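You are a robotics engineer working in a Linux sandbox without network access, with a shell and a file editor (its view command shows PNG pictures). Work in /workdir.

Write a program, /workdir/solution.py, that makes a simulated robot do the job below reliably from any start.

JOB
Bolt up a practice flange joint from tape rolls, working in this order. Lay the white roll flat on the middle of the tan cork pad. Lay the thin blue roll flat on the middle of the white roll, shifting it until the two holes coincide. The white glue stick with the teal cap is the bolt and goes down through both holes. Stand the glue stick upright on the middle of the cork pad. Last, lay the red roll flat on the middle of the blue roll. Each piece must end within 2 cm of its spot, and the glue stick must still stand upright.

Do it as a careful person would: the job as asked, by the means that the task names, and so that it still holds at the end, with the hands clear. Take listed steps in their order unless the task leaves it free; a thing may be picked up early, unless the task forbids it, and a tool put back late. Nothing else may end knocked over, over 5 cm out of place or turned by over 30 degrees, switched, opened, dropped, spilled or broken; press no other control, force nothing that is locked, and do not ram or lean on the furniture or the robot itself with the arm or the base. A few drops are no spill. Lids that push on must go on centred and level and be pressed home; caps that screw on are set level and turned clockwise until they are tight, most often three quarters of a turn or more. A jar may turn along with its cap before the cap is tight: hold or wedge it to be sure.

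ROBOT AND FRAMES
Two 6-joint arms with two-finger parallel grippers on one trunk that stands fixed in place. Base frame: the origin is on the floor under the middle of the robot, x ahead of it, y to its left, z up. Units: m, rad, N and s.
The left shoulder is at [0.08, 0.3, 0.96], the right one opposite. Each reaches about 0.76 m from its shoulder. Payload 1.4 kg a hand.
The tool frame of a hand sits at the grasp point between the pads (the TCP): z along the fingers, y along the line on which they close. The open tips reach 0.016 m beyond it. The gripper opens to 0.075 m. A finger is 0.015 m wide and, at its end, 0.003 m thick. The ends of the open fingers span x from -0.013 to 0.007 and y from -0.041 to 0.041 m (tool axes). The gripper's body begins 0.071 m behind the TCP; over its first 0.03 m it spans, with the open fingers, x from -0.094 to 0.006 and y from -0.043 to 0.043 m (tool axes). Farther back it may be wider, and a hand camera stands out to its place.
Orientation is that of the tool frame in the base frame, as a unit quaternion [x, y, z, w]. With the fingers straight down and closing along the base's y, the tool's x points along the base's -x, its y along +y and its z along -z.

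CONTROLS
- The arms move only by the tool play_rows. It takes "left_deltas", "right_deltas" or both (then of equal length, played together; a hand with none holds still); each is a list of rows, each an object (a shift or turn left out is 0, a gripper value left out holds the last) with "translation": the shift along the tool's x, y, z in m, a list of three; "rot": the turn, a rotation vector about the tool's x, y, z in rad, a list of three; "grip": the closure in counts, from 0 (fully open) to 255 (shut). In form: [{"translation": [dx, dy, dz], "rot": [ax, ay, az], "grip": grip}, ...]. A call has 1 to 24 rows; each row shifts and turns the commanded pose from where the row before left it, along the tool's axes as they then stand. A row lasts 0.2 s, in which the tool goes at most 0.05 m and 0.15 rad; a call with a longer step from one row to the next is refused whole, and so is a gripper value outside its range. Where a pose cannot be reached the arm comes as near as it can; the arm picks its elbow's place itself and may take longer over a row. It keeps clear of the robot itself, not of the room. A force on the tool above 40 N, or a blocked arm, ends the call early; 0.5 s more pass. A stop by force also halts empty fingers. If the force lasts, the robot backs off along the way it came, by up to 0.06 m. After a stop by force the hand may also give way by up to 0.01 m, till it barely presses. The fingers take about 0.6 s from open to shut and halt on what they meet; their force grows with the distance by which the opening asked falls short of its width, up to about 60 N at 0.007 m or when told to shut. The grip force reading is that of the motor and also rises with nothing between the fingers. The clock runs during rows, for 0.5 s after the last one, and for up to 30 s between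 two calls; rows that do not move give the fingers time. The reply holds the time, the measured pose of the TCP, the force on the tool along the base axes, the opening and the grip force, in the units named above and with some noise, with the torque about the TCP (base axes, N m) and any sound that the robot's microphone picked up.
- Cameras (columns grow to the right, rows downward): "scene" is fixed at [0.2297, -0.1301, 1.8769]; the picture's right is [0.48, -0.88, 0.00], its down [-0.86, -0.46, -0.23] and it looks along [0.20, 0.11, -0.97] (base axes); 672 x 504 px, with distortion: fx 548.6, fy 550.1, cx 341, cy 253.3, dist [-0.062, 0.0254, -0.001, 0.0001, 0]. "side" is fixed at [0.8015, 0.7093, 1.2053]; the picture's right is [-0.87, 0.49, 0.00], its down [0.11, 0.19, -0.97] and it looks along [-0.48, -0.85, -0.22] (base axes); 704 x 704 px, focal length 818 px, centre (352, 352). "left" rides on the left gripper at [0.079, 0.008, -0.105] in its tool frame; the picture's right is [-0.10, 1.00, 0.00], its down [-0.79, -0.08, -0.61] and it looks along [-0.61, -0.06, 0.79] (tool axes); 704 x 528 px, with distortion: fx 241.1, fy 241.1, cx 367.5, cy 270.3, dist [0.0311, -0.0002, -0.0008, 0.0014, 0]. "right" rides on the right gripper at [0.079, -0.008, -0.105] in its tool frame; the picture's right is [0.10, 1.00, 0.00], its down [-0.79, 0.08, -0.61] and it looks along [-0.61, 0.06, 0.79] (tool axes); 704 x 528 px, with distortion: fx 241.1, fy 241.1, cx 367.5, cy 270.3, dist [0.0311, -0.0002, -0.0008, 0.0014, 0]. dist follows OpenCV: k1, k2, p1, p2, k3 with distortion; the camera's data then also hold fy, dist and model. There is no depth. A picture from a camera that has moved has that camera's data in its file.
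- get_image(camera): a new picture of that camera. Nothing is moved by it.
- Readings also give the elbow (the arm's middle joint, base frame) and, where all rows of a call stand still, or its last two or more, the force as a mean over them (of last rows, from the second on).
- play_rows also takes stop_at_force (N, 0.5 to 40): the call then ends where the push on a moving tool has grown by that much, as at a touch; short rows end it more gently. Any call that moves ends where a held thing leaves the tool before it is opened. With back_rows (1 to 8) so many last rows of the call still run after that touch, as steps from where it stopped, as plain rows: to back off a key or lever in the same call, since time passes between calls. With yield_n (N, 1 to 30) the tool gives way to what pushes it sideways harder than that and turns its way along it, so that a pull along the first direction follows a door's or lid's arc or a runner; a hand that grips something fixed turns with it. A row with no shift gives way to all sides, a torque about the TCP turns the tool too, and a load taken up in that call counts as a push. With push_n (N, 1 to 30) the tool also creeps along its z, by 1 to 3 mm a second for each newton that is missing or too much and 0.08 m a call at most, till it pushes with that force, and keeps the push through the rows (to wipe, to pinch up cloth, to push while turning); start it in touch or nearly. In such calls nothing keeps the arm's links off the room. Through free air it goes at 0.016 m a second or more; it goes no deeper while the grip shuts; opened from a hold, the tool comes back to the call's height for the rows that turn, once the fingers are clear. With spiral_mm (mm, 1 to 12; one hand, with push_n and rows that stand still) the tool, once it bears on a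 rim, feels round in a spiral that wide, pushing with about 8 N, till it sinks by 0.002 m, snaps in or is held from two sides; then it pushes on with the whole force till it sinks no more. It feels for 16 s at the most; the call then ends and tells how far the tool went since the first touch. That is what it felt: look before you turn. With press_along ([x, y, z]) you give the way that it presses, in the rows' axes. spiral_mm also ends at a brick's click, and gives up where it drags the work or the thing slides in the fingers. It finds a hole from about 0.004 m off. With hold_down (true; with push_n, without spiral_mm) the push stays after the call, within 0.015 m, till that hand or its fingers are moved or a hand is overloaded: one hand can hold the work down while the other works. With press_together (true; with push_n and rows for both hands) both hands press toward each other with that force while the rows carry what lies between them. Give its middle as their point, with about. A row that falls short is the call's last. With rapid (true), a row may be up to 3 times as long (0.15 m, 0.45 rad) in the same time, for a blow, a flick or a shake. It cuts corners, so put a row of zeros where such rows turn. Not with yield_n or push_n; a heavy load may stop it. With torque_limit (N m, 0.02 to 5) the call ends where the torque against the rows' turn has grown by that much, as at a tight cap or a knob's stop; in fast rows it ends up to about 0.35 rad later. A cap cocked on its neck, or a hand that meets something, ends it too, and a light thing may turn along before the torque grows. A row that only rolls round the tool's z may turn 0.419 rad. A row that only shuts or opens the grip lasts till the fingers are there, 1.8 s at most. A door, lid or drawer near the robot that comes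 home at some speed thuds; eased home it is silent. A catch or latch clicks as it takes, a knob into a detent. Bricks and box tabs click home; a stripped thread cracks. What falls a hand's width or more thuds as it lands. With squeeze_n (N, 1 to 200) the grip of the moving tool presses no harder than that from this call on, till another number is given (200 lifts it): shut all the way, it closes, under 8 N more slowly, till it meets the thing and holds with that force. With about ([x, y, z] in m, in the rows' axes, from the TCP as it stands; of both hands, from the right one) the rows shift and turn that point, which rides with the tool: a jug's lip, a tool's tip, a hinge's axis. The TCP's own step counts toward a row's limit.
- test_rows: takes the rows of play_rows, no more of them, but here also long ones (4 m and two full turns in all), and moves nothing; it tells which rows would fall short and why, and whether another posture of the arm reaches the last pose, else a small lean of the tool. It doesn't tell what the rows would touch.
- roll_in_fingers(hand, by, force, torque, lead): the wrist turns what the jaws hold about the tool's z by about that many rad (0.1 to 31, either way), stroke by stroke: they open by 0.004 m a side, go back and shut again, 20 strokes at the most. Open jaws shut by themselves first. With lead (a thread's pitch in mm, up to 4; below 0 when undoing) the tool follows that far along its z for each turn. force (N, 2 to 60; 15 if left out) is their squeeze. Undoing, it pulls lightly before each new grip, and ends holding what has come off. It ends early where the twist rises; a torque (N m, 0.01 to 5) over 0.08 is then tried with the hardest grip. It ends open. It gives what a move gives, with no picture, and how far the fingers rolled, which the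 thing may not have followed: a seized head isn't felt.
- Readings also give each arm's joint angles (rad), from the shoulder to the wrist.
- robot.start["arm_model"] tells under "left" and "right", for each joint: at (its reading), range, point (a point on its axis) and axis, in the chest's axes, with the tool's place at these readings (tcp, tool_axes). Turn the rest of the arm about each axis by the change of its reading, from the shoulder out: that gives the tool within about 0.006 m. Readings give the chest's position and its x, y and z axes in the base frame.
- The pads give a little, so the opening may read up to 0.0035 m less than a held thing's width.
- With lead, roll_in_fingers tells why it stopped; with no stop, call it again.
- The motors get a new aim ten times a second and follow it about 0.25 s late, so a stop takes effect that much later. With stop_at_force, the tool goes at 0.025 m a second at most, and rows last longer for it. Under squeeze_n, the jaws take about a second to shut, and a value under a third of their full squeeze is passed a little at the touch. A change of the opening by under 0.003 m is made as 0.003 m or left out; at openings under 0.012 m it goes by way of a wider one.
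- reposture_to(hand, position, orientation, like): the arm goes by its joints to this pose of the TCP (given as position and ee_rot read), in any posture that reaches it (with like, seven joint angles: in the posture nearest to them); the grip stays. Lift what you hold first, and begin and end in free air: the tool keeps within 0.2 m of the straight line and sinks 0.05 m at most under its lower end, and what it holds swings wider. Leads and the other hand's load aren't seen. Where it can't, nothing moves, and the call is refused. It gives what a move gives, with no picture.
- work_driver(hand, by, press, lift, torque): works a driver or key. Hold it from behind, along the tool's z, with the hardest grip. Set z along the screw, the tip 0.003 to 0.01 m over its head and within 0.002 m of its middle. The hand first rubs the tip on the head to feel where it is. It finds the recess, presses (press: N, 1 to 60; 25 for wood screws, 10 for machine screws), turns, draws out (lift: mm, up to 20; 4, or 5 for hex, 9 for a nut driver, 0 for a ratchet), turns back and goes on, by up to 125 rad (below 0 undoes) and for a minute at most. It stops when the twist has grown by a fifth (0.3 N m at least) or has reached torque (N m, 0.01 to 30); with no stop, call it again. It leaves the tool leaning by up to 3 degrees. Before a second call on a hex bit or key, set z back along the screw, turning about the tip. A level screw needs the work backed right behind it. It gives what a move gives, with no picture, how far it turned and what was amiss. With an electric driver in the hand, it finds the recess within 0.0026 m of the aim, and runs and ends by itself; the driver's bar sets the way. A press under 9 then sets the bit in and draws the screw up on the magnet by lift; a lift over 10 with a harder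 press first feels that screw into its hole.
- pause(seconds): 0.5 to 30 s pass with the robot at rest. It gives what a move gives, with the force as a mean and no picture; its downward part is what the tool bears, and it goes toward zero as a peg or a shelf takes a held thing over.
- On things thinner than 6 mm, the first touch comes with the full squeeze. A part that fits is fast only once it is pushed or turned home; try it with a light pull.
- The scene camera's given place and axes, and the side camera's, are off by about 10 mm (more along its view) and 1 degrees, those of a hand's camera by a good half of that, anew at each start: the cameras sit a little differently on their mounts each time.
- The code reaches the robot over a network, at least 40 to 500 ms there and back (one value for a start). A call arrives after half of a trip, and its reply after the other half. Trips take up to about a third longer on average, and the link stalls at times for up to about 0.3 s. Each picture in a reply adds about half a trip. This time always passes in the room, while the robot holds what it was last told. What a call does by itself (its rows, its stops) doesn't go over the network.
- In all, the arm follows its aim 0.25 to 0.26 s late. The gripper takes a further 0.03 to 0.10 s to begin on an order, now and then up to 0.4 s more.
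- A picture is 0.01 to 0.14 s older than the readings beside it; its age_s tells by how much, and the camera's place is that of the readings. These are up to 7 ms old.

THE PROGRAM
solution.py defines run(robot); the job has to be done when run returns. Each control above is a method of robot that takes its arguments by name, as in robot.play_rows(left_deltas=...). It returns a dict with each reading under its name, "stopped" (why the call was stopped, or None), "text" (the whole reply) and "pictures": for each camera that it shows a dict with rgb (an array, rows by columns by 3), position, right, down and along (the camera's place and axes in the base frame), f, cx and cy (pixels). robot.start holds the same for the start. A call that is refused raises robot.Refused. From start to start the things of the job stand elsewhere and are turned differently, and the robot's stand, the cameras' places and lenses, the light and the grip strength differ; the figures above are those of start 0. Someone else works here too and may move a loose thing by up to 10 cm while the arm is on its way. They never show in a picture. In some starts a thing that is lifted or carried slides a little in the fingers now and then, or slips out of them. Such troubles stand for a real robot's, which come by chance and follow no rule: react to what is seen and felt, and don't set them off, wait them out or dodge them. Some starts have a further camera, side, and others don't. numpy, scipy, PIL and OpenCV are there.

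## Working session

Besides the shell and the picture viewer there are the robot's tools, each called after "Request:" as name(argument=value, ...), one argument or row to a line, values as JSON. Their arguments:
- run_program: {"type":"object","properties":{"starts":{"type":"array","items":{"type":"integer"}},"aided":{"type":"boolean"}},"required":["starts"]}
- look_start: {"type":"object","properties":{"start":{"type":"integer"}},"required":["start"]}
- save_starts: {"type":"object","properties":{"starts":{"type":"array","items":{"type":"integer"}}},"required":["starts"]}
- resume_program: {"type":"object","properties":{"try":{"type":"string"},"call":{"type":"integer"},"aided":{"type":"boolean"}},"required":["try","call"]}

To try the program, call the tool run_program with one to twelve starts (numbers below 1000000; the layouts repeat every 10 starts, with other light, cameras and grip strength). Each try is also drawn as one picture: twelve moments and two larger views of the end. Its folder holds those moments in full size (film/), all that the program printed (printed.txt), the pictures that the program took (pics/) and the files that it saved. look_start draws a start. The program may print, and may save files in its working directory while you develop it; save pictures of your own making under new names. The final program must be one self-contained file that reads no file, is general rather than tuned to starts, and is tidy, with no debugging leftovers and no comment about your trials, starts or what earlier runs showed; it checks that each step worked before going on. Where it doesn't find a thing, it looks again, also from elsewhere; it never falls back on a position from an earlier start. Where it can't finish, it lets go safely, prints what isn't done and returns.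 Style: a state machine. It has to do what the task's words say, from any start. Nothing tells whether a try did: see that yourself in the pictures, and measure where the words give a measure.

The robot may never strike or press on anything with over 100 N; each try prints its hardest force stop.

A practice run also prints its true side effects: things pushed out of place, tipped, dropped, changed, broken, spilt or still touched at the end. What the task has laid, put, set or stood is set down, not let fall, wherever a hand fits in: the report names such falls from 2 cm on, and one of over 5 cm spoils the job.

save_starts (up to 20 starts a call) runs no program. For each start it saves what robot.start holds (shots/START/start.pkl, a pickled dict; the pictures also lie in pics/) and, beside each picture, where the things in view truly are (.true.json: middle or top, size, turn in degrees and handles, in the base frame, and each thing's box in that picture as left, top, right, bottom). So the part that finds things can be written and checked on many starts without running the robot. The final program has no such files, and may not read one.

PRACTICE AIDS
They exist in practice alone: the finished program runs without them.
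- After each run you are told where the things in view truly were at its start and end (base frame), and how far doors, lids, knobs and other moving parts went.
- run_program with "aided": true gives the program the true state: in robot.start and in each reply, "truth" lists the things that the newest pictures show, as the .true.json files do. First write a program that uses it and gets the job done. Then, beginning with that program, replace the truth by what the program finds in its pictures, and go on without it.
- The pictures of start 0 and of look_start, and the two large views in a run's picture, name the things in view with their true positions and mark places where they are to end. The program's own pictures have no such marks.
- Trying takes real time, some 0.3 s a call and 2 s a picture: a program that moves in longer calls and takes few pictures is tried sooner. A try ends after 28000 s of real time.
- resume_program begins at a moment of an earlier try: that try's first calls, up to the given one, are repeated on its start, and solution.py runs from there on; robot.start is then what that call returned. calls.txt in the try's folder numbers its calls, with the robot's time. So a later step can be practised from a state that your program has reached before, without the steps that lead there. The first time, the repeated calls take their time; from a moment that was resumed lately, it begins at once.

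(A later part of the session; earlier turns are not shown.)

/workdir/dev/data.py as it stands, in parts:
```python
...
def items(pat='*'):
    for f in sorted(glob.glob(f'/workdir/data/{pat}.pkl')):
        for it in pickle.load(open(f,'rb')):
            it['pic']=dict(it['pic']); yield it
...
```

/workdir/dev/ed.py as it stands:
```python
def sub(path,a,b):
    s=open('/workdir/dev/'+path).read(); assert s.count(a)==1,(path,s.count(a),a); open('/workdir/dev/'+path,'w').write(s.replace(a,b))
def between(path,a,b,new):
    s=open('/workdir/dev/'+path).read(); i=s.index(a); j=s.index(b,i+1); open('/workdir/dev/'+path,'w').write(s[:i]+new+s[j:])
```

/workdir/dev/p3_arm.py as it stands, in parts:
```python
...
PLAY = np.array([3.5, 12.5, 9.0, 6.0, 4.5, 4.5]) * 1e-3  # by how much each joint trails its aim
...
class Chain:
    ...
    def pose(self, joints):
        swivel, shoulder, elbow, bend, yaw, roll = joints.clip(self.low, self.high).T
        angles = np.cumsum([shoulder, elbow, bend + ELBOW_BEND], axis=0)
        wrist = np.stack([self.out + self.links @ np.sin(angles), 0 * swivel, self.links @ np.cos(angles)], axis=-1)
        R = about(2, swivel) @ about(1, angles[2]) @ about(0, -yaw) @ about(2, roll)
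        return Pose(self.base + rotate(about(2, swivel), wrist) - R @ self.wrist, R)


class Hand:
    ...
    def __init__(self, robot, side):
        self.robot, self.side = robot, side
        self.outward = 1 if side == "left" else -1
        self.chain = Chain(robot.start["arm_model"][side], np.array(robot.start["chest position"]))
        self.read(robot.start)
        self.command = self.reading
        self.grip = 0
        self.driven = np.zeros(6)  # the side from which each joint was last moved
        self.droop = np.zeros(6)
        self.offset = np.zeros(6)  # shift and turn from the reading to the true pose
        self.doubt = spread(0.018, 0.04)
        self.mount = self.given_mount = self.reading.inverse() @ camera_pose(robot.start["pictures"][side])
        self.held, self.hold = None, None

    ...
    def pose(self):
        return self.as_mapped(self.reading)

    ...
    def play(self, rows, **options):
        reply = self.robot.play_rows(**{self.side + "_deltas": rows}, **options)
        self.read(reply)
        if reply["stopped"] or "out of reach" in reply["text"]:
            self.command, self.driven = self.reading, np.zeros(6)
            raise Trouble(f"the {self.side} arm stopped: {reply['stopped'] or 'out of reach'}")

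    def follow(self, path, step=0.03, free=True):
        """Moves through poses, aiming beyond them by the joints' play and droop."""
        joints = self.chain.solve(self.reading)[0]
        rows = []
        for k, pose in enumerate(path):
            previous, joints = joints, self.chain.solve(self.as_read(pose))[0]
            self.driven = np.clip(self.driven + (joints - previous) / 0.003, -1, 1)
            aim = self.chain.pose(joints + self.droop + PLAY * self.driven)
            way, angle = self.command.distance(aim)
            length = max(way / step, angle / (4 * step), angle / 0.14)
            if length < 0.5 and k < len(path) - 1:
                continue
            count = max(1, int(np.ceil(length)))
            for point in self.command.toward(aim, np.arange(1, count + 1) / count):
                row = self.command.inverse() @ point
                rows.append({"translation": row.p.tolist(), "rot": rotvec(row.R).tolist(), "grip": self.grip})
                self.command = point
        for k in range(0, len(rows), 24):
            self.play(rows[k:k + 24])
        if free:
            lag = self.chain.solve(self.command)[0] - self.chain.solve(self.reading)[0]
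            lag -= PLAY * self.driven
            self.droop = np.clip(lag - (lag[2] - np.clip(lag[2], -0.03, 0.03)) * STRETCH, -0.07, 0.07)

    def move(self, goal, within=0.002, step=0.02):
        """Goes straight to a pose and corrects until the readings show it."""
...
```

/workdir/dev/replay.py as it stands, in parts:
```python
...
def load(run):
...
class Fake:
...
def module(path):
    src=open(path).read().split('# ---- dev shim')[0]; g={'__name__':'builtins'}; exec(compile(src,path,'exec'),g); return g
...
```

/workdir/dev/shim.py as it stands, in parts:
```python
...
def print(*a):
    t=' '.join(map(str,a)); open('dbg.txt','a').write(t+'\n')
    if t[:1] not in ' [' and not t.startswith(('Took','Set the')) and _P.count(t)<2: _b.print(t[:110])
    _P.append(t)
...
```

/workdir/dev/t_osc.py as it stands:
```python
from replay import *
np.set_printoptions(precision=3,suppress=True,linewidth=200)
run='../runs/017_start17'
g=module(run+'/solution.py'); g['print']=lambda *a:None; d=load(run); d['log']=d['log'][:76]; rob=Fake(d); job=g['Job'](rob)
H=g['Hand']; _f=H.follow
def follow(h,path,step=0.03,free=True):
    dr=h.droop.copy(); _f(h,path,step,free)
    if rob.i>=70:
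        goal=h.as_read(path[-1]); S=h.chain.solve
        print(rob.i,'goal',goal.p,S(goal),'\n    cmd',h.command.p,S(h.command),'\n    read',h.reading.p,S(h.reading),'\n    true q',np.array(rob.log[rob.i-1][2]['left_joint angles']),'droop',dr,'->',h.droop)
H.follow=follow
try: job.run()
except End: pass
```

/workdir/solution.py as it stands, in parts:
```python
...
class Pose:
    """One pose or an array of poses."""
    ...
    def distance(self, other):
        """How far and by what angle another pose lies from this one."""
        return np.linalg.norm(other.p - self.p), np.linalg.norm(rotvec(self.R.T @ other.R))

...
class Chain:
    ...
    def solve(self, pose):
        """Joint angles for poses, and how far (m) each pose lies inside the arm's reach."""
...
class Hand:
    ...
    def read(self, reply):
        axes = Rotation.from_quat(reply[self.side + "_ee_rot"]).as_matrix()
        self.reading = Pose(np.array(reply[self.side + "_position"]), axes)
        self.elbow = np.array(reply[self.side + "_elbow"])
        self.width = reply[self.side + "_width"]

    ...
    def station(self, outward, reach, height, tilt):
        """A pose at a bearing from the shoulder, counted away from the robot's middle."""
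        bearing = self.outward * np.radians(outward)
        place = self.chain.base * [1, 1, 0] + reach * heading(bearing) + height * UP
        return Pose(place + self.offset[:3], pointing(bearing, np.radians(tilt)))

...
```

```bash
cd /workdir/dev && cat p0_head.py p4_plan.py
```

```text
"""Bolts up a practice flange joint: white roll, blue roll, glue stick and red roll on a cork pad.

The overhead camera keeps a map of the bench. Each hand's camera measures a part relative to the
fingers just before they take it or set it down. A state machine looks, takes the first step of
the job that is not done, does it and looks again.
"""
from collections import Counter
from copy import copy
from dataclasses import dataclass

import cv2
import numpy as np
from scipy.spatial.transform import Rotation

UP = np.array([0.0, 0.0, 1.0])
BENCH_Z = 0.90
BORE = 0.0384
WALL = 0.045  # from a roll's axis to the middle of its pinched wall
RADIUS = {"white": 0.055, "blue": 0.056, "red": 0.055, "stick": 0.0121, "pad": 0.068}
CORE = {"white": 0.039, "blue": 0.041, "red": 0.039}  # where the tape ends and the card core begins
HEIGHT = {"white": 0.048, "blue": 0.025, "red": 0.048, "stick": 0.097, "pad": 0.008}
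PAD_HALF = np.array([0.060, 0.045])
CAP_LENGTH = 0.0386
BAND = (0.0156, 0.019)  # the teal ring on the stick, from its foot
ROLLS = ("white", "blue", "red")

STEPS = ("white", "blue", "stick", "red")
SUPPORT = {"white": "pad", "blue": "white", "stick": "pad", "red": "blue"}
LANDMARK = {"white": "pad", "blue": "white", "stick": "blue", "red": "blue"}
ENTRY = {"white": 0.055, "blue": 0.018, "stick": 0.087, "red": 0.037}  # the straight way down
LABEL = {"white": "white roll", "blue": "blue roll", "red": "red roll", "stick": "glue stick",
         "pad": "cork pad"}


class Trouble(Exception):
    """A step did not go as planned."""


# ---------------------------------------------------------------------------------- geometry

def unit(v):
    return v / (np.linalg.norm(v, axis=-1, keepdims=True) + 1e-12)


def turn(vector):
    vector = np.asarray(vector, float)
    return Rotation.from_rotvec(vector.reshape(-1, 3)).as_matrix().reshape(vector.shape + (3,))


def rotvec(matrix):
    return Rotation.from_matrix(matrix.reshape(-1, 3, 3)).as_rotvec().reshape(matrix.shape[:-1])


def about(axis, angle):
    """Turns by one or many angles about the x (0), y (1) or z (2) axis."""
    return turn(np.multiply.outer(angle, np.eye(3)[axis]))


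def rotate(matrix, vector):
    return np.einsum("...ij,...j->...i", matrix, vector)


def swing(a, b):
    """The shortest turn that takes direction a to direction b."""
    normal = np.cross(a, b)
    return turn(unit(normal) * np.arctan2(np.linalg.norm(normal), a @ b))


def heading(angle):
    return np.stack([np.cos(angle), np.sin(angle), np.zeros_like(angle)], axis=-1)


def pointing(bearing, tilt):
    """Tool axes with the fingers tilted from straight down toward a bearing, closing level."""
    return about(2, bearing) @ about(1, np.pi - tilt)


def apart(a, b):
    """Level distance between points."""
    return np.linalg.norm(a[..., :2] - b[..., :2], axis=-1)


def ramp(x, low, high):
    return np.clip((x - low) / (high - low), 0.0, 1.0)


def corner_distance(beside, above):
    """Signed distance from a block, given the distances beyond its side and beyond its top."""
    inside = np.minimum(np.maximum(beside, above), 0)
    return np.sqrt(np.maximum(beside, 0) ** 2 + np.maximum(above, 0) ** 2) + inside


def ball_distance(balls, points):
    """Signed distance from the nearest of some balls (x, y, z, radius)."""
    return np.min(np.linalg.norm(points[..., None, :] - balls[:, :3], axis=-1) - balls[:, 3], axis=-1, initial=1.0)


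def spread(shift, twist):
    """The covariance of a shift and a turn with these standard deviations."""
    return np.diag(np.append(np.broadcast_to(shift, 3), np.broadcast_to(twist, 3)) ** 2)


def lever(arm):
    """Maps a shift and a turn about one point to those about a point at an arm from it."""
    return np.block([[np.eye(3), np.cross(np.eye(3), arm).T], [np.zeros((3, 3)), np.eye(3)]])


@dataclass
class Pose:
    """One pose or an array of poses."""
    p: np.ndarray
    R: np.ndarray

    def __matmul__(self, other):
        return Pose(self.p + rotate(self.R, other.p), self.R @ other.R)

    def __getitem__(self, index):
        return Pose(self.p[index], self.R[index])

    def inverse(self):
        return Pose(-self.R.T @ self.p, self.R.T)

    def apply(self, points):
        offset = self.p if self.p.ndim == 1 else self.p[..., None, :]
        return points @ np.swapaxes(self.R, -1, -2) + offset

    def carry(self, balls):
        return np.column_stack([self.apply(balls[:, :3]), balls[:, 3]])

    def shifted(self, by):
        return Pose(self.p + by, self.R)

    def toward(self, other, shares):
        shares = np.asarray(shares)[..., None]
        return Pose(self.p + shares * (other.p - self.p),
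                    self.R @ turn(shares * rotvec(self.R.T @ other.R)))

    def distance(self, other):
        """How far and by what angle another pose lies from this one."""
        return np.linalg.norm(other.p - self.p), np.linalg.norm(rotvec(self.R.T @ other.R))

    @property
    def axis(self):
        return self.R[..., 2]

    @property
    def lean(self):
        return np.arccos(np.clip(self.R[..., 2, 2], -1.0, 1.0))

    @property
    def level(self):
        return self.lean < 0.03


ORIGIN = Pose(np.zeros(3), np.eye(3))


# ------------------------------------------------------------------------------------- planning

OPENING, WIDE_OPENING = 0.044, 0.052
BITE = {"white": 0.026, "blue": 0.016, "red": 0.024, "stick": 0.022}  # fingertips below the top
LIFT = 0.022
EXTRA_MOVE, DRAG = 3.5, 1.5  # the costs of carrying a part once more, and of dragging it
SLANTS = (0.0, -0.05, 0.05, -0.1, 0.1)  # a roll may be set down this far from level, at a cost
SPINS = Pose(np.zeros((72, 3)), about(2, np.arange(72) * np.pi / 36))


@dataclass
class Plan:
    """A hand's way of taking a part, of setting it down at a goal, of dragging it there or taking it over there."""
    hand: Hand
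    name: str
    tool: Pose
    goal: Pose
    cost: float
    means: str = "carry"
    opening: float = OPENING


def rise(bench, name, pose):
    """How far a part at this pose has to go straight up to be free."""
    return max(ENTRY[name], LIFT) if bench.in_joint(pose) else LIFT


def grasps(name, level):
    """Tool poses in the part's frame, and their costs: rolls are pinched by their wall, the stick by its cap."""
    if name in ROLLS:
        tilts, sides = range(20 if level else -16, 64, 3), (-WALL, WALL)
    else:
        tilts, sides = range(25, 86, 5) if level else range(-160, 161, 8), (0.0,)
    tilt, side = (grid.ravel() for grid in np.meshgrid(np.radians(tilts), sides))
    sin, cos, tan = np.sin(tilt), np.cos(tilt), np.tan(tilt)
    bite, back = BITE[name], np.zeros_like(tilt)
    if name in ROLLS:  # much tilted fingers must bite less deeply, or the curved wall wedges out of them
        bite = np.minimum(bite, 0.04 / np.maximum(tan, 0.1) ** 2)
        back = 0.016 * sin + 0.001 * cos - bite * tan / 2
    elif not level:  # the fingertips must stay above the bench
        back = np.sign(tilt) * np.maximum(0.016 * np.abs(sin) + 0.0065 * np.abs(cos) - 0.008, 0)
    height = HEIGHT[name] / 2 - bite + 0.016 * cos + 0.0065 * np.abs(sin)
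    cost = 2 * (tilt - 0.6) ** 2 + 200 * (BITE[name] - bite)
    return Pose(np.column_stack([-back, side, height]), pointing(0.0, tilt)), cost


def foot_grasps():
    """Grips on the foot of the lying stick, and their costs. Fingers that come down askew square it as they shut."""
    tilt, skew = (grid.ravel() for grid in np.meshgrid(np.radians(np.arange(-156, 157, 8)),
                                                       np.radians([0, -15, 15, -30, 30])))
    R = about(0, skew) @ pointing(0.0, tilt)
    tip = np.column_stack([np.sign(tilt) * (0.008 - 0.0065 * np.abs(np.cos(tilt))), 0 * tilt, 0 * tilt - 0.028])
    return Pose(tip - 0.016 * R[..., 2], R), 12 * skew ** 2


def strain(bench, hand, tools, balls, skip):
    """Zero for poses well within reach and clear of everything, infinite for impossible ones."""
    slack = hand.slack(tools)
    cost, reached = np.full(slack.shape, np.inf), slack > 0.002
    gaps = bench.clearance(tools[reached].apply(balls[:, :3]), skip) - balls[:, 3]
    tight = 2 * ramp(slack[reached], 0.04, 0.0) ** 2 + np.sum(ramp(gaps, 0.028, 0.0) ** 2, axis=-1)
    cost[reached] = np.where(gaps.min(axis=-1) > 0.003, tight, np.inf)
    return cost


def exposure(bench, places):
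    """The cost of holding a part high up, or near the bench's edge."""
    return 4 * (places[..., 2] - BENCH_Z) + 0.9 * ramp(bench.edge_gap[cells(places)], 0.15, 0.0) ** 2


def workable(bench, hand, name, tool):
    """Whether a planned tool pose is still possible now that it has been corrected."""
    balls = hand_balls(hand.width)
    gaps = bench.clearance(tool.apply(balls[:, :3]), (name,)) - balls[:, 3]
    return hand.slack(tool) > -0.002 and gaps.min() > -0.003


def rate(bench, hand, name, pose, grips, width):
    """For each grip, the best tool pose round a part at this pose, and its cost."""
    tools = (pose @ SPINS)[None] @ grips[:, None]
    balls = hand_balls(width)
    stages = (tools, hover(tools), tools.shifted(rise(bench, name, pose) * UP))
    cost = sum(strain(bench, hand, stage, balls, (name,)) for stage in stages)
    cost += 0.3 * (1 - np.sum(unit(tools.axis * [1, 1, 0]) * unit((tools.p - hand.shoulder) * [1, 1, 0]), axis=-1))
    best = np.arange(len(cost)), cost.argmin(axis=1)
    return tools[best], cost[best]


def hooks(name):
    """Poses of the shut fingertips in a roll's hole, in its frame, and how deep each one hooks."""
    tilt, roll, overlap = (grid.ravel() for grid in np.meshgrid(
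        np.radians(np.arange(38, 82, 2)), np.radians([-90, -60, -30, 0, 30, 60, 90]),
        [-0.009, -0.004, 0.006, 0.013, 0.018, 0.024, 0.030]))
    depth = overlap * np.tan(np.pi / 2 - tilt - 0.17 * np.abs(np.sin(roll)))
    depth = depth.clip(0, HEIGHT[name] - 0.012)
    R = pointing(0.0, tilt) @ about(2, roll)
    corner = rotate(R, np.array([0.0062, 0.0, 0.016]))
    tip = np.column_stack([overlap - BORE, 0 * depth, HEIGHT[name] / 2 - depth])
    return Pose(tip - corner, R), depth


def cheapest(plans):
    best = min(filter(None, plans), key=lambda plan: plan.cost, default=None)
    return best if best is not None and np.isfinite(best.cost) else None


class Mover:
    """Plans how one part gets to its seat: at once, by way of a free spot, or dragged first."""

    def __init__(self, bench, hands, name):
        self.bench, self.hands, self.name = bench, hands, name
        self.source = bench.parts.get(name)
        self.seat = bench.seat(name) if "pad" in bench.parts else None
        self.slants = SLANTS if name in ROLLS else SLANTS[:1]
        self.grips, self.grip_costs, self.seat_costs = {}, {}, {}
        for level in (True, False):
            self.grips[level], self.grip_costs[level] = grasps(name, level)
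            self.seat_costs[level] = {hand: self.setting(hand, self.seat, self.grips[level], self.slants)[1]
                                      for hand in hands if self.seat}
        self.picks = {hand: self.taking(hand, self.source) for hand in hands if self.source}

    def taking(self, hand, pose):
        """For each grip that suits a part at this pose, the tool pose that takes it, and its cost."""
        tools, cost = rate(self.bench, hand, self.name, pose, self.grips[pose.level], OPENING)
        return tools, cost + self.grip_costs[pose.level]

    def setting(self, hand, goal, grips, slants):
        """For each grip, the tool's axes that set the part down at a goal, and the cost."""
        width = RELEASE + (RADIUS[self.name] - BORE if self.name in ROLLS else 2 * RADIUS[self.name])
        rated = [rate(self.bench, hand, self.name, goal, grips @ Pose(np.zeros(3), about(1, slant)), width)
                 for slant in slants]
        costs = np.array([cost + 20 * abs(slant) for slant, (_, cost) in zip(slants, rated)])
        axes = np.array([tools.R for tools, _ in rated])
        return axes[costs.argmin(axis=0), np.arange(costs.shape[1])], costs.min(axis=0)

    def carry(self, goal, slants=SLANTS[:1]):
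        """The next move that brings the part to a goal: setting it down if held, else taking it."""
        plans = []
        for hand in self.hands:
            if hand.held == self.name:
                (axes,), (cost,) = self.setting(hand, goal, hand.hold.inverse()[None], slants)
                pose = Pose(goal.p, axes @ hand.hold.R)
                pose = pose.shifted((underside(self.name, goal) - underside(self.name, pose)) * UP)
                plans.append(Plan(hand, self.name, pose @ hand.hold.inverse(), pose, cost))
            elif hand in self.picks and np.isfinite(self.picks[hand][1]).any():
                tools, cost = self.picks[hand]
                cost = cost + self.setting(hand, goal, self.grips[self.source.level], slants)[1]
                plans.append(Plan(hand, self.name, tools[cost.argmin()], goal, cost.min()))
        return cheapest(plans)

    def onward(self, spot):
        """The cost of taking the part from a spot to its seat."""
        return min((np.min(self.taking(hand, spot)[1] + cost)
                    for hand, cost in self.seat_costs[spot.level].items() if np.isfinite(cost).any()), default=np.inf)

    def spots(self, margin=0.02):
        places = np.column_stack([GRID_X[::16, ::16].ravel(), GRID_Y[::16, ::16].ravel()])
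        reach = np.min([apart(places, hand.shoulder) for hand in self.hands], axis=0)
        free = (self.bench.room_for(self.name, places) > margin) & (reach < 0.64)
        return [resting(self.name, xy, BENCH_Z) for xy in places[free]]

    def aside(self, near, avoid=np.zeros((0, 3))):
        """A move that leaves the part on the bare bench, near a point and clear of some others."""
        spots = [spot for spot in self.spots() if np.all(apart(avoid, spot.p) > RADIUS[self.name] + 0.06)]
        plans = [self.carry(spot) for spot in sorted(spots, key=lambda spot: apart(spot.p, near))[:30]]
        for plan in filter(None, plans):
            plan.cost += 5 * apart(plan.goal.p, near) + min(self.onward(plan.goal), 2 * EXTRA_MOVE)
        return cheapest(plans) or self.relay() or self.askew()

    def relay(self):
        plans = [self.carry(spot) for spot in self.spots()]
        for plan in filter(None, plans):
            plan.cost += EXTRA_MOVE + self.onward(plan.goal)
        return cheapest(plans)

    def askew(self):
        """Takes a fallen part by a grip that does not suit its seat, so as to get a better one afterwards."""
        plans = []
        for hand in self.hands if self.source and not self.source.level else ():
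            grips, grip_cost = foot_grasps() if self.name == "stick" else (self.grips[False], self.grip_costs[False])
            tools, cost = rate(self.bench, hand, self.name, self.source, grips, WIDE_OPENING)
            cost += grip_cost + (2 if self.name == "stick" else 4) * EXTRA_MOVE
            plans.append(Plan(hand, self.name, tools[cost.argmin()], self.source, cost.min(), opening=WIDE_OPENING))
        return cheapest(plans)

    def regrip(self):
        """Gets rid of such a grip: the stick is handed over, a roll set down at the least slant possible."""
        if self.source:
            return None
        if self.name == "stick":
            return self.hand_over()
        return cheapest(self.carry(spot, np.arange(-0.7, 0.71, 0.1)) for spot in self.spots())

    def hand_over(self):
        """Finds where the free hand can take the stick by its cap from the hand that holds its foot."""
        giver, taker = sorted(self.hands, key=lambda hand: hand.held is None)
        onward = self.grip_costs[True] + np.minimum(self.seat_costs[True][taker], EXTRA_MOVE)
        grips, balls = SPINS @ self.grips[True][onward.argmin()], hand_balls(OPENING)
        gaps = ball_distance(giver.hold.inverse().carry(balls), grips.apply(balls[:, :3])) - balls[:, 3]
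        crowding = np.where(gaps.min(axis=1) > 0.008, np.sum(ramp(gaps, 0.04, 0.0) ** 2, axis=1), np.inf)
        random = np.random.default_rng(2)
        poses = Pose(random.uniform([0.4, -0.25, 1.0], [0.7, 0.25, 1.15], (8000, 3)), turn(random.normal(size=(8000, 3))))
        offers = poses @ giver.hold.inverse()
        cost = sum(strain(self.bench, giver, stage, giver.balls(), ()) for stage in (offers, hover(offers)))
        cost += 0.5 * np.linalg.norm(rotvec(giver.pose.R.T @ offers.R), axis=1) + 0.5 * poses.lean
        cost += exposure(self.bench, poses.p)
        best = np.argsort(cost)[:500]
        tools = poses[best, None] @ grips[None]
        cost = cost[best, None] + crowding + sum(strain(self.bench, taker, stage, balls, ()) for stage in (tools, hover(tools)))
        k = np.unravel_index(cost.argmin(), cost.shape)
        return cheapest([Plan(taker, self.name, tools[k], poses[best[k[0]]], cost[k] + EXTRA_MOVE, "hand over")])

    def drag(self, hand):
        """Draws a roll that lies too far off toward the hand's shoulder."""
        bench, name, source = self.bench, self.name, self.source
        away = source.p - hand.shoulder
        shapes, depth = hooks(name)
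        balls, plans = hand_balls(0.0), []
        least_room = min(0.012, bench.room_for(name, source.p) - 0.003)
        for way in np.arctan2(away[1], away[0]) + np.radians(np.arange(-60, 61, 12)):
            tools = Pose(source.p, swing(UP, source.axis) @ about(2, way)) @ shapes
            cost = sum(strain(bench, hand, stage, balls, (name,)) for stage in (tools, hover(tools)))
            cost += DRAG + 12 * ramp(depth, 0.014, 0.0) ** 2 + 3 * EXTRA_MOVE * ramp(source.lean, 0.2, 0.5)
            for length in np.arange(0.02, 0.21, 0.02):
                shift = -length * heading(way)
                goal = resting(name, source.p + shift, BENCH_Z)
                room = bench.room_for(name, goal.p)
                cost[np.isinf(strain(bench, hand, tools.shifted(shift), balls, (name,)))] = np.inf
                if np.isinf(cost.min()) or room < least_room:
                    break
                awkward = ramp(apart(goal.p, hand.shoulder), 0.55, 0.67) ** 2 + ramp(room, 0.01, 0.0)
                total = cost.min() + 4 * length + awkward + self.onward(goal)
                plans.append(Plan(hand, name, tools[cost.argmin()], goal, total, "drag"))
        return cheapest(plans)

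    def best(self):
        plan = self.carry(self.seat, self.slants)
        if plan and plan.cost < EXTRA_MOVE:
            return plan
        plans = [plan, self.relay(), self.askew()]
        if self.name == "stick":
            plans.append(self.regrip())
        elif self.source and underside(self.name, self.source) < BENCH_Z + 0.012:
            plans += [self.drag(hand) for hand in self.hands]
        return cheapest(plans) or self.regrip()


def next_move(bench, hands, name):
    """The best move toward seating a part; it may be to take a later part out of the hand's way."""
    plan = Mover(bench, hands, name).best()
    if name not in bench.parts or plan and plan.cost < EXTRA_MOVE:
        return plan
    for other in STEPS[STEPS.index(name) + 1:]:
        if other in bench.parts and apart(bench.parts[other].p, bench.parts[name].p) < 0.25:
            free = Mover(bench.without(other), hands, name).best()
            if free and (plan is None or free.cost + EXTRA_MOVE < plan.cost):
                balls = hand_balls(OPENING)[:, :3]
                needed = np.vstack([free.tool.apply(balls), hover(free.tool).apply(balls), skin(name, free.goal)])
                plan = Mover(bench, hands, other).aside(bench.parts[other].p, needed) or plan
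                break
    return plan


def route(bench, hand, goal):
    """A path to a pose that stays within reach and keeps the hand and its load clear."""
    knots = np.linspace(0, 4, 45)
    line = hand.pose.toward(goal, ramp(knots, 1, 3))
    if hand.slack(line).min() < -0.06:
        line = hand.sweep(goal, ramp(knots, 1, 3))
    bends = np.maximum(0, 1 - np.abs(knots[:, None] - [1, 2, 3]))
    balls, skip = hand.balls(), (hand.held,)
    margins = np.where(np.arange(len(balls)) < len(hand_balls(0.0)), 0.028, 0.02)  # of the hand, of its load
    ends = line[[0, -1]].apply(balls[:, :3])
    end_gaps = bench.clearance(ends, skip) - balls[:, 3]
    end_slack = hand.slack(line[[0, -1]])

    def paths(vias):
        change = bends @ vias
        return Pose(line.p + change[..., :3], turn(change[..., 3:]) @ line.R)

    def judge(path):
        points = path.apply(balls[:, :3]).astype(np.float32)
        gaps = bench.clearance(points, skip) - balls[:, 3]
        wanted, reserve = margins, 0.015
        for k, end in enumerate((line[0], line[-1])):
            gone = np.linalg.norm(path.p - end.p, axis=-1)
            wanted = np.minimum(wanted, end_gaps[k] + 0.4 * gone[..., None])
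            reserve = np.minimum(reserve, end_slack[k] + 0.1 * gone)
        lack = np.maximum((wanted - gaps).max(axis=-1), 2 * (reserve - hand.slack(path))).clip(0)
        length = np.linalg.norm(np.diff(points[..., [0, -1], :], axis=-3), axis=-1).mean(axis=-1).sum(axis=-1)
        risk = exposure(bench, (path @ hand.hold).p).mean(axis=-1) if hand.held else 0.0
        return length + risk + 40 * lack.max(axis=-1) + 60 * lack.mean(axis=-1), lack.max(axis=-1)

    random = np.random.default_rng(1)
    spread = np.array([0.035, 0.035, 0.035, 0.1, 0.12, 0.12])
    vias = (random.normal(size=(150, 1, 6)) + 0.6 * random.normal(size=(150, 3, 6)) + [0, 0, 1, 0, 0, 0]) * spread
    vias[0] = 0
    for stage in range(14):
        cost, lack = judge(paths(vias))
        best = vias[np.argsort(cost)[:10]]
        if stage >= (8 if hand.held else 3) and lack[cost.argmin()] < 0.003:
            break
        vias = np.vstack([best, np.repeat(best, 12, axis=0)
                          + random.normal(size=(120, 3, 6)) * spread * 0.5 * 0.87 ** stage])
    if lack[cost.argmin()] > 0.017:
        raise Trouble(f"no clear way for the {hand.side} hand")
    return list(paths(best[0])[1:])
```

```bash
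cd /workdir/dev && python - <<'E'
import pickle,re,collections,glob
C=collections.Counter()
for f in sorted(glob.glob('../runs/01[3-7]_start*/log.pkl')):
    d=pickle.load(open(f,'rb'))
    for i,(n,k,r) in enumerate(d['log']):
        for l in r.get('text','').split('\n'):
            l2=re.sub(r'-?\d+(\.\d+)?(e-?\d+)?','#',l)
            C[l2[:170]]+=1
for l,c in C.most_common(60): print(c,l)
E
```

```text
5639 clock: #
5639 left_position: [#, #, #]
5639 left_ee_rot: [#, #, #, #]
5639 left_wrist_force: [#, #, #]
5639 left_torque: [#, #, #]
5639 left_width: #
5639 left_gripper_force: #
5639 left_joint angles: [#, #, #, #, #, #, #]
5639 left_elbow: [#, #, #]
5639 right_position: [#, #, #]
5639 right_ee_rot: [#, #, #, #]
5639 right_wrist_force: [#, #, #]
5639 right_torque: [#, #, #]
5639 right_width: #
5639 right_gripper_force: #
5639 right_joint angles: [#, #, #, #, #, #, #]
5639 right_elbow: [#, #, #]
5639 chest position: [#, #, #]
5639 chest axes: [[#, #, #], [#, #, #], [#, #, #]]
3331 right joints allow a turn about the tool's z of: [#, #]
2392 taken
2244 left joints allow a turn about the tool's z of: [#, #]
1027 left_mean force: [#, #, #]
1027 right_mean force: [#, #, #]
10 stopped in row # (right hand): the held thing left the tool; the commanded pose is now the measured one
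4 stopped in row # (left hand): the held thing left the tool; the commanded pose is now the measured one
2 heard: thud
1 right hand out of reach, approached as far as the arm can: row # (row #: the arm can't take that pose from this posture; short by # m and # rad)
1 left hand out of reach, approached as far as the arm can: row # (row #: the arm can't take that pose from this posture; short by # m and # rad)
```

```bash
cd /workdir/dev && grep -n "move\|^\[" ../runs/017_start10/dbg.txt | cut -c1-170 | head -120
```

```text
1:[0] get_ready
2:      move 1 calls err [ 0 -1  2] [ 0.1 -0.2 -0.1] w 0.075 droop [ 5  2  6 -3 -2  3]
3:      move 1 calls err [-1  1 -2] [-0.1  0.5 -0.1] w 0.075 droop [ 4 -3  2 -4 -5 -1]
4:      move 1 calls err [-1  0  2] [0. 0. 0.] w 0.075 droop [ 0  2  5 -7  0  0]
5:      move 1 calls err [-1  0 -1] [-0.1 -0.1 -0. ] w 0.075 droop [ 0  8 -3 -2  0  0]
6:[4] survey
8:[5] align
11:[12] align
14:[19] survey
16:[20] pick white right cost 0.03 tilt 35 off -0 roll 0 slack 192 goal [482 -30 932]
18:      move 1 calls err [1 0 0] [-0.  -0.2 -0. ] w 0.0439 droop [-2 -2 -7  4  1 -3]
20:      move 1 calls err [ 0  0 -1] [ 0.   0.1 -0.1] w 0.0439 droop [-3 -4 -6  5  2 -5]
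22:      move 1 calls err [-3 -1  0] [-0.1  0.9  0.2] w 0.0168 droop [  0  -4  -1 -15  -6  -2]
26:[30] survey
28:[31] place white right cost 0.00 tilt 35 off -2 roll 0 slack 106 goal [482 -30 932]
31:      move 4 calls err [ 0  1 -1] [ 0.2 -0.1  0.1] w 0.0168 droop [ -2   3 -21  -2  -5  -5]
34:      move 3 calls err [-1  0  0] [ 0.2 -0.1  0.3] w 0.0168 droop [ -1  -9 -14  -6 -10   1]
37:      move 1 calls err [1 0 1] [ 0.3 -0.3 -0.3] w 0.0168 droop [ -1  -7 -17   2  -8  -5]
39:      move 1 calls err [2 1 8] [ 0.3 -1.2  0.4] w 0.0368 droop [-1  1 -5  2 -4  5]
42:[46] survey
44:[48] pick blue left cost 1.19 tilt 44 off -13 roll 0 slack 41 goal [483 -30 968]
46:      move 1 calls err [ 0  0 -2] [0.2 0.3 0.1] w 0.0439 droop [ 0 -3 -2  0 -3  3]
48:      move 4 calls err [2 0 5] [-0.2 -0.5  0.1] w 0.0439 droop [  1  -8  12 -10  -3   1]
50:      move 2 calls err [0 0 1] [0.1 0.1 0.2] w 0.0439 droop [ 3 -8 -1 -5 -8  4]
51:      move 1 calls err [-2  1 -4] [ 0.4  0.9 -0.2] w 0.0166 droop [  2 -13   2 -20  -5   1]
55:[64] survey
59:[67] recover
61:      move 2 calls err [ 3 -3 10] [-0.4 -0.4 -0.1] w 0.0557 droop [  0  15  30 -31   1   0]
62:[71] survey
64:[73] pick blue left cost 1.70 tilt 36 off -23 roll -29 slack 43 goal [482 -31 968]
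66:      move 4 calls err [ 5 -1  2] [-0.   0.2  0. ] w 0.0437 droop [  3  31  30 -37   3   2]
68:      move 4 calls err [ 5 -2  7] [-0.  -0.5  0.1] w 0.0437 droop [  2  15  30 -35   4   5]
70:      move 4 calls err [ 5 -1 -1] [0.1 0.3 0.1] w 0.0437 droop [  1  27  30 -35   8   4]
71:      move 4 calls err [ 4 -2 -2] [ 0.3  0.7 -0.1] w 0.0189 droop [  2 -11  30 -49  -4  -3]
75:[97] survey
77:[98] place blue left cost 0.27 tilt 61 off 2 roll 2 slack 145 goal [482 -31 969]
80:      move 4 calls err [ 2 -1  3] [ 0.  -0.   0.1] w 0.0184 droop [  3  17  30 -65  -4   0]
83:      move 4 calls err [ 3 -2  3] [-0.2 -0.3 -0.1] w 0.0184 droop [  2   1  30 -53   0  -4]
86:      move 4 calls err [1 0 3] [-0.  -0.  -0.2] w 0.0184 droop [  2  22  30 -64   4  -5]
88:      move 1 calls err [ 9 -6  4] [-0.7 -1.   0.1] w 0.0384 droop [  2  12  30 -32   3  -7]
91:[119] survey
93:[121] pick stick left cost 1.06 tilt 50 off 1 roll 0 slack 166 goal [481 -29 956]
95:      move 4 calls err [3 0 6] [-0.1 -0.3 -0. ] w 0.0444 droop [  6  15  30 -24  -3   9]
97:      move 4 calls err [ 4 -2  7] [-0.2 -0.6 -0.3] w 0.0444 droop [  7  20  30 -31   2   8]
99:      move 4 calls err [ 3 -1  4] [0.1 0.  0. ] w 0.0444 droop [ 11  26  30 -27  -6  10]
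100:      move 1 calls err [3 0 1] [ 0.2  1.1 -0.1] w 0.0237 droop [  9  17  30 -36  -4   8]
104:[141] survey
106:      move 1 calls err [ 3 -2  0] [0.4 0.6 0.1] w 0.0237 droop [  7   5  30 -49  -2   4]
108:      move 1 calls err [7 0 4] [-0.2 -0.5  0.3] w 0.0437 droop [  4   3  30 -38  -3   6]
110:[147] recover
112:      move 1 calls err [ 7 -2  7] [-0.4 -0.5 -0.2] w 0.02 droop [  2   4  30 -28   4   7]
113:[150] survey
115:[152] pick stick left cost 14.62 tilt 35 off -41 roll 7 slack 17 goal [440 100 948]
117:      move 4 calls err [ 6 -2  4] [ 0.1 -0.1 -0.1] w 0.0439 droop [  7  23  30 -33   0   3]
119:      move 4 calls err [ 6 -3  2] [-0.1 -0.3 -0.1] w 0.0439 droop [  5   3  30 -28   5   8]
121:      move 4 calls err [ 5 -2  5] [ 0.1 -0.2 -0. ] w 0.0439 droop [  5  15  30 -33   3   5]
122:      move 2 calls err [ 4 -2 -1] [-0.1  0.3 -0. ] w 0.0237 droop [  5  24  30 -34   2   7]
126:[174] survey
128:[175] place stick left cost 4.51 tilt 56 off 59 roll 4 slack 65 goal [440 100 949]
131:      move 4 calls err [ 2 -2  3] [-0.2 -0.  -0.1] w 0.0235 droop [ -4  19  30 -31  19 -14]
134:      move 2 calls err [ 1 -1  0] [-0.4 -0.3  0.6] w 0.0235 droop [ -4  15  30 -32  15  -5]
137:      move 4 calls err [ 1 -1  2] [0.2 0.1 0.1] w 0.0235 droop [ -3  33  30 -31   8 -12]
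140:      move 4 calls err [ 2 -2  1] [0. 0. 0.] w 0.0235 droop [ -2  33  30 -38   6  -7]
142:      move 1 calls err [ 4 -5 -4] [ 0.4  0.6 -0.2] w 0.0435 droop [ -6  19  30 -25  13 -19]
145:[198] survey
147:[201] pick stick right cost 0.86 tilt 40 off -1 roll -0 slack 60 goal [481 -29 956]
149:      move 1 calls err [0 0 1] [-0.1 -0.1 -0. ] w 0.0437 droop [ -1   9 -19  10   0   3]
151:      move 1 calls err [2 0 0] [-0.1 -0.1 -0.2] w 0.0437 droop [  1   6 -15  10   2   2]
153:      move 1 calls err [0 1 0] [-0. -0. -0.] w 0.0437 droop [  0   4 -13   9   4   1]
154:      move 1 calls err [-1 -1 -2] [-0.7  0.4  0. ] w 0.0235 droop [-2 -5 -2 -7  8  3]
158:[212] survey
160:[213] place stick right cost 1.04 tilt 38 off -2 roll -0 slack 80 goal [481 -29 957]
163:      move 4 calls err [1 0 3] [ 0.3 -0.4 -0.1] w 0.0235 droop [-1 -2 -4  4  2 -1]
166:      move 2 calls err [1 0 1] [ 0.  -0.4  0.1] w 0.0235 droop [ -3   5 -17   7   3  -1]
169:      move 2 calls err [0 0 1] [ 0.   0.1 -0.2] w 0.0235 droop [-1  2 -5  1  0 -1]
171:      move 1 calls err [ 0 -1  2] [ 0.1 -0.2  0.2] w 0.0435 droop [ 1  8 -8  3 -3  3]
174:[228] survey
176:[230] pick red right cost 0.72 tilt 38 off 2 roll 0 slack 81 goal [ 486  -39 1005]
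178:      move 1 calls err [ 0  1 -2] [ 0.3  0.3 -0.2] w 0.0435 droop [ 0 -3 -7  7 -1 -6]
180:      move 1 calls err [-1 -1 -1] [-0.   0.1  0.1] w 0.0435 droop [  2   0 -16  11  -3  -3]
182:      move 1 calls err [-4  2 -2] [-0.1  1.2 -0.1] w 0.0159 droop [ -3  -2 -10 -13   0  -7]
186:[240] survey
188:[241] place red right cost 0.89 tilt 38 off 46 roll -0 slack 67 goal [ 486  -39 1005]
191:      move 1 calls err [ 1  0 -1] [0.2 0.2 0.2] w 0.0152 droop [  4 -11  -5 -12  -7  -1]
194:      move 1 calls err [0 1 0] [-0.3 -0.1  0.1] w 0.0152 droop [  0 -13  -4 -13  -1   0]
197:      move 1 calls err [-1 -1  0] [-0.1 -0.2 -0.1] w 0.0152 droop [ -1  -4 -17  -6   4  -1]
199:      move 1 calls err [3 0 6] [ 0.7 -1.5  0.1] w 0.0352 droop [  2   6 -17  10   2   2]
202:[252] survey
```

```bash
cd /workdir/dev && cat replay.py rp.py && cat > t_park.py <<'E'
from replay import *
import sys
np.set_printoptions(precision=3,suppress=True,linewidth=200)
for run in sys.argv[1:]:
    g=module(run+'/solution.py'); g['print']=lambda *a:None; d=load(run)
    # re-integrate the command from the rows
    rob=Fake(d); Pose=g['Pose']; H={s:g['Hand'](rob,s) for s in('left','right')}
    print(run)
    for i,(n,k,r) in enumerate(d['log']):
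        if n!='play_rows': continue
        for s,h in H.items():
            rows=k.get(s+'_deltas')
            if not rows: continue
            q=h.chain.solve(h.command)[0]
            for row in rows:
                h.command=h.command@Pose(np.array(row.get('translation',[0,0,0.])),g['turn'](row.get('rot',[0,0,0.])))
                q2=h.chain.solve(h.command)[0]; h.driven=np.clip(h.driven+(q2-q)/.003,-1,1); q=q2
            h.read(r)
            if r['stopped'] or 'out of reach' in r['text']:
                h.command=h.reading; print('  stop',s,i)
            if h.reading.distance(h.station(*g['PARK']))[0]<0.04 and 'translation' in rows[0]:
                print('  ',i,s,np.rint(1e3*(h.chain.solve(h.command)[0]-h.chain.solve(h.reading)[0]-g['PLAY']*h.driven)))
E
OMP_NUM_THREADS=1 python t_park.py ../runs/017_start10 ../runs/016_start2 ../runs/015_start63 ../runs/015_start60 2>&1 | tail -90
```

```text
"""python replay.py SOLUTION RUN... : replays logged replies through that solution; dumps hand views + sight calls."""
import sys,pickle,glob,os,cv2,numpy as np,copy
def load(run):
    d=pickle.load(open(run+'/log.pkl','rb'))
    files=sorted(f for f in glob.glob(run+'/pics/*.png') if not os.path.basename(f).startswith('000'))
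    for c,p in d['start']['pictures'].items(): p['rgb']=cv2.imread(f'{run}/pics/000_{c}.png')[...,::-1]
    i=0
    for n,k,r in d['log']:
        for c,p in r.get('pictures',{}).items():
            assert files[i].endswith(c+'.png'); p['file']=os.path.abspath(files[i]); i+=1
    return d
class End(BaseException): pass
class Fake:
    class Refused(Exception): pass
    def __init__(s,d): s.start=d['start']; s.log=d['log']; s.i=0
    def __getattr__(s,n):
        def f(**k):
            if s.i>=len(s.log) or s.log[s.i][0]!=n: print('diverged at',s.i,n); raise End
            r=s.log[s.i][2]; s.i+=1
            if r.get('pictures'): r=dict(r,pictures={c:dict(p,rgb=cv2.imread(p['file'])[...,::-1]) for c,p in r['pictures'].items()})
            return r
        return f
def module(path):
    src=open(path).read().split('# ---- dev shim')[0]; g={'__name__':'builtins'}; exec(compile(src,path,'exec'),g); return g
if __name__=='__main__':
  for run in sys.argv[2:]:
    g=module(sys.argv[1]); g['print']=lambda *a:None; d=load(run); rob=Fake(d); job=g['Job'](rob); out=[]
    P=lambda p:None if p is None else (p.p.copy(),p.R.copy())
    _view=g['Hand'].view
    def view(h):
        v=_view(h); pic=rob.log[rob.i-1][2]['pictures'][h.side]
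        out.append(dict(run=run,call=rob.i,pic=pic,side=h.side,pose=P(h.pose),reading=P(h.reading),mount=P(h.mount),width=h.width,held=h.held,hold=P(h.hold),doubt=h.doubt.copy(),offset=h.offset.copy(),parts={k:P(p) for k,p in job.bench.parts.items()},sights=[]))
        return v
    g['Hand'].view=view
    _s=g['Job'].sight
    def sight(v,name,guess,*a,**k):
        f=_s(v,name,guess,*a,**k); out[-1]['sights'].append(dict(name=name,guess=P(guess),cam=P(v.camera),fit=f and P(f.pose),share=f and f.share)); return f
    g['Job'].sight=staticmethod(sight)
    job.troubles=g['MOST_TROUBLES']-5
    try: job.run()
    except End: pass
    pickle.dump(out,open('/workdir/data/'+os.path.basename(run)+'.pkl','wb')); print(run,len(out),rob.i,len(rob.log),flush=True)
"""Replays a run's logged replies through a solution file up to a call; gives the live Job for inspection."""
from replay import *
def upto(run,call,sol=None):
    sol=sol or run+'/solution.py'
    g=module(sol); g['print']=lambda *a:None; d=load(run); d['log']=d['log'][:call]; rob=Fake(d); job=g['Job'](rob)
    try: job.run()
    except End: pass
    return g,job,rob
def pic_at(run,call):
    d=load(run); r=d['log'][call-1][2]; (c,p),=r['pictures'].items(); return dict(p,rgb=cv2.imread(p['file'])[...,::-1])
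../runs/017_start10
   1 left [ 4. -3.  2. -4. -5. -1.]
   3 right [ 0.  8. -3. -2.  0. -0.]
   11 left [ 2. -8.  7. -6.  3.  1.]
   18 right [ 1. -6.  9. -6.  2. -2.]
   46 right [ 8. -7.  2. -3. -3. 10.]
  stop left 66
   71 left [ 14. -12.  55. -49.   4.  17.]
   119 left [ 15. -18.  55. -44.   5.  13.]
   150 left [ 14. -13.  61. -53.   5.  18.]
   199 left [ 12.  -5.  50. -46.  -1.  12.]
   228 right [  5. -10.   3.  -4.  -3.   7.]
   253 right [ -3.  -6. -15.  10.   2.   1.]
../runs/016_start2
   1 left [ 2.  1.  0.  2. -0. -2.]
   3 right [-6.  5. -9.  9.  5. -7.]
   11 left [ 3.  1. -1. -5.  0.  3.]
   18 right [ 2. -2.  1. -4. -3. -1.]
   50 right [-1. -2. -3. -5. -1. -0.]
   79 left [-3. -7.  3. -4.  2. -2.]
   99 left [ 2. -5.  3. -5.  0.  4.]
   128 left [ 2. -3.  5. -6. -1.  5.]
   147 right [-3. -5.  3. -4.  5. -5.]
   161 right [ -6. -11.  13. -12.   7.  -7.]
  stop right 178
   183 right [-12.  -6.  57. -66.  -4.  -8.]
   227 right [-13.   6.  66. -61.  -2. -10.]
   280 right [ -9.   3.  58. -64.   0.  -5.]
   331 right [-11.   8.  62. -72.  -0.  -7.]
   382 right [ -9.  -5.  66. -65.  -2. -10.]
   430 right [-15.   2.  69. -68.   4. -17.]
../runs/015_start63
   1 left [ -5.   5.  -6.   5.   4. -10.]
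   3 right [  6. -13.   3.  -1.  -2.   2.]
   11 left [-3. -5.  2. -3. -1. -5.]
   18 right [ 1. -5. -1. -2. -1. -4.]
   45 right [ 5. -6. -5. -0. -4. -3.]
   59 left [ 6. -1. -3. -0. -4. 10.]
   91 right [  3. -10.   4.  -8.  -1.  -1.]
   115 right [ 4. -7.  3. -5. -0.  2.]
   132 right [ 4.  4.  0. -8. -3.  1.]
   133 right [ 3.  9. -1. -2.  1.  3.]
   146 right [ -2.   4.   4. -10.   4.  -3.]
  stop right 160
   164 right [ -2. -14.  -5.   1.   0.  -6.]
  stop right 179
   183 right [ 2. -6. -7. -0. -4.  4.]
../runs/015_start60
   1 left [-8. -8. -3.  3.  3. -9.]
   3 right [ 1.  0.  7. -5. -2. -1.]
   11 left [ 2. -9.  4. -5.  1.  1.]
   18 right [ 1. -4. -5.  4.  4.  3.]
   43 right [-4. -4.  2. -2.  1. -6.]
   69 left [-7.  1. -5. -3.  6. -7.]
   97 left [  5.  -1. -11.  11.  -4.   9.]
   123 right [ 3. -3. -3.  4. -0.  3.]
```

```bash
cd /workdir/dev && python - <<'E'
from ed import sub
sub('p3_arm.py','''        self.command = self.reading
        self.grip = 0
''','''        self.command = self.reading
        self.adrift = False  # a stop leaves the commanded pose only roughly known
        self.grip = 0
''')
sub('p3_arm.py','''            self.command, self.driven = self.reading, np.zeros(6)
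''','''            self.command, self.driven, self.adrift = self.reading, np.zeros(6), True
''')
sub('p3_arm.py','''        if free:
            lag = self.chain.solve(self.command)[0] - self.chain.solve(self.reading)[0]
            lag -= PLAY * self.driven
            self.droop''','''        if free:
            implied = self.chain.solve(self.reading)[0] + PLAY * self.driven
            if self.adrift and len(rows) > 8:
                self.command, self.adrift = self.chain.pose(implied), False
            lag = self.chain.solve(self.command)[0] - implied
            self.droop''')
E
sed -n '/def follow/,/def move/p' p3_arm.py; OMP_NUM_THREADS=1 python t_osc.py | tail -40
```

```text
    def follow(self, path, step=0.03, free=True):
        """Moves through poses, aiming beyond them by the joints' play and droop."""
        joints = self.chain.solve(self.reading)[0]
        rows = []
        for k, pose in enumerate(path):
            previous, joints = joints, self.chain.solve(self.as_read(pose))[0]
            self.driven = np.clip(self.driven + (joints - previous) / 0.003, -1, 1)
            aim = self.chain.pose(joints + self.droop + PLAY * self.driven)
            way, angle = self.command.distance(aim)
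            length = max(way / step, angle / (4 * step), angle / 0.14)
            if length < 0.5 and k < len(path) - 1:
                continue
            count = max(1, int(np.ceil(length)))
            for point in self.command.toward(aim, np.arange(1, count + 1) / count):
                row = self.command.inverse() @ point
                rows.append({"translation": row.p.tolist(), "rot": rotvec(row.R).tolist(), "grip": self.grip})
                self.command = point
        for k in range(0, len(rows), 24):
            self.play(rows[k:k + 24])
        if free:
            implied = self.chain.solve(self.reading)[0] + PLAY * self.driven
            if self.adrift and len(rows) > 8:
                self.command, self.adrift = self.chain.pose(implied), False
            lag = self.chain.solve(self.command)[0] - implied
            self.droop = np.clip(lag - (lag[2] - np.clip(lag[2], -0.03, 0.03)) * STRETCH, -0.07, 0.07)

    def move(self, goal, within=0.002, step=0.02):
diverged at 62 get_image
```

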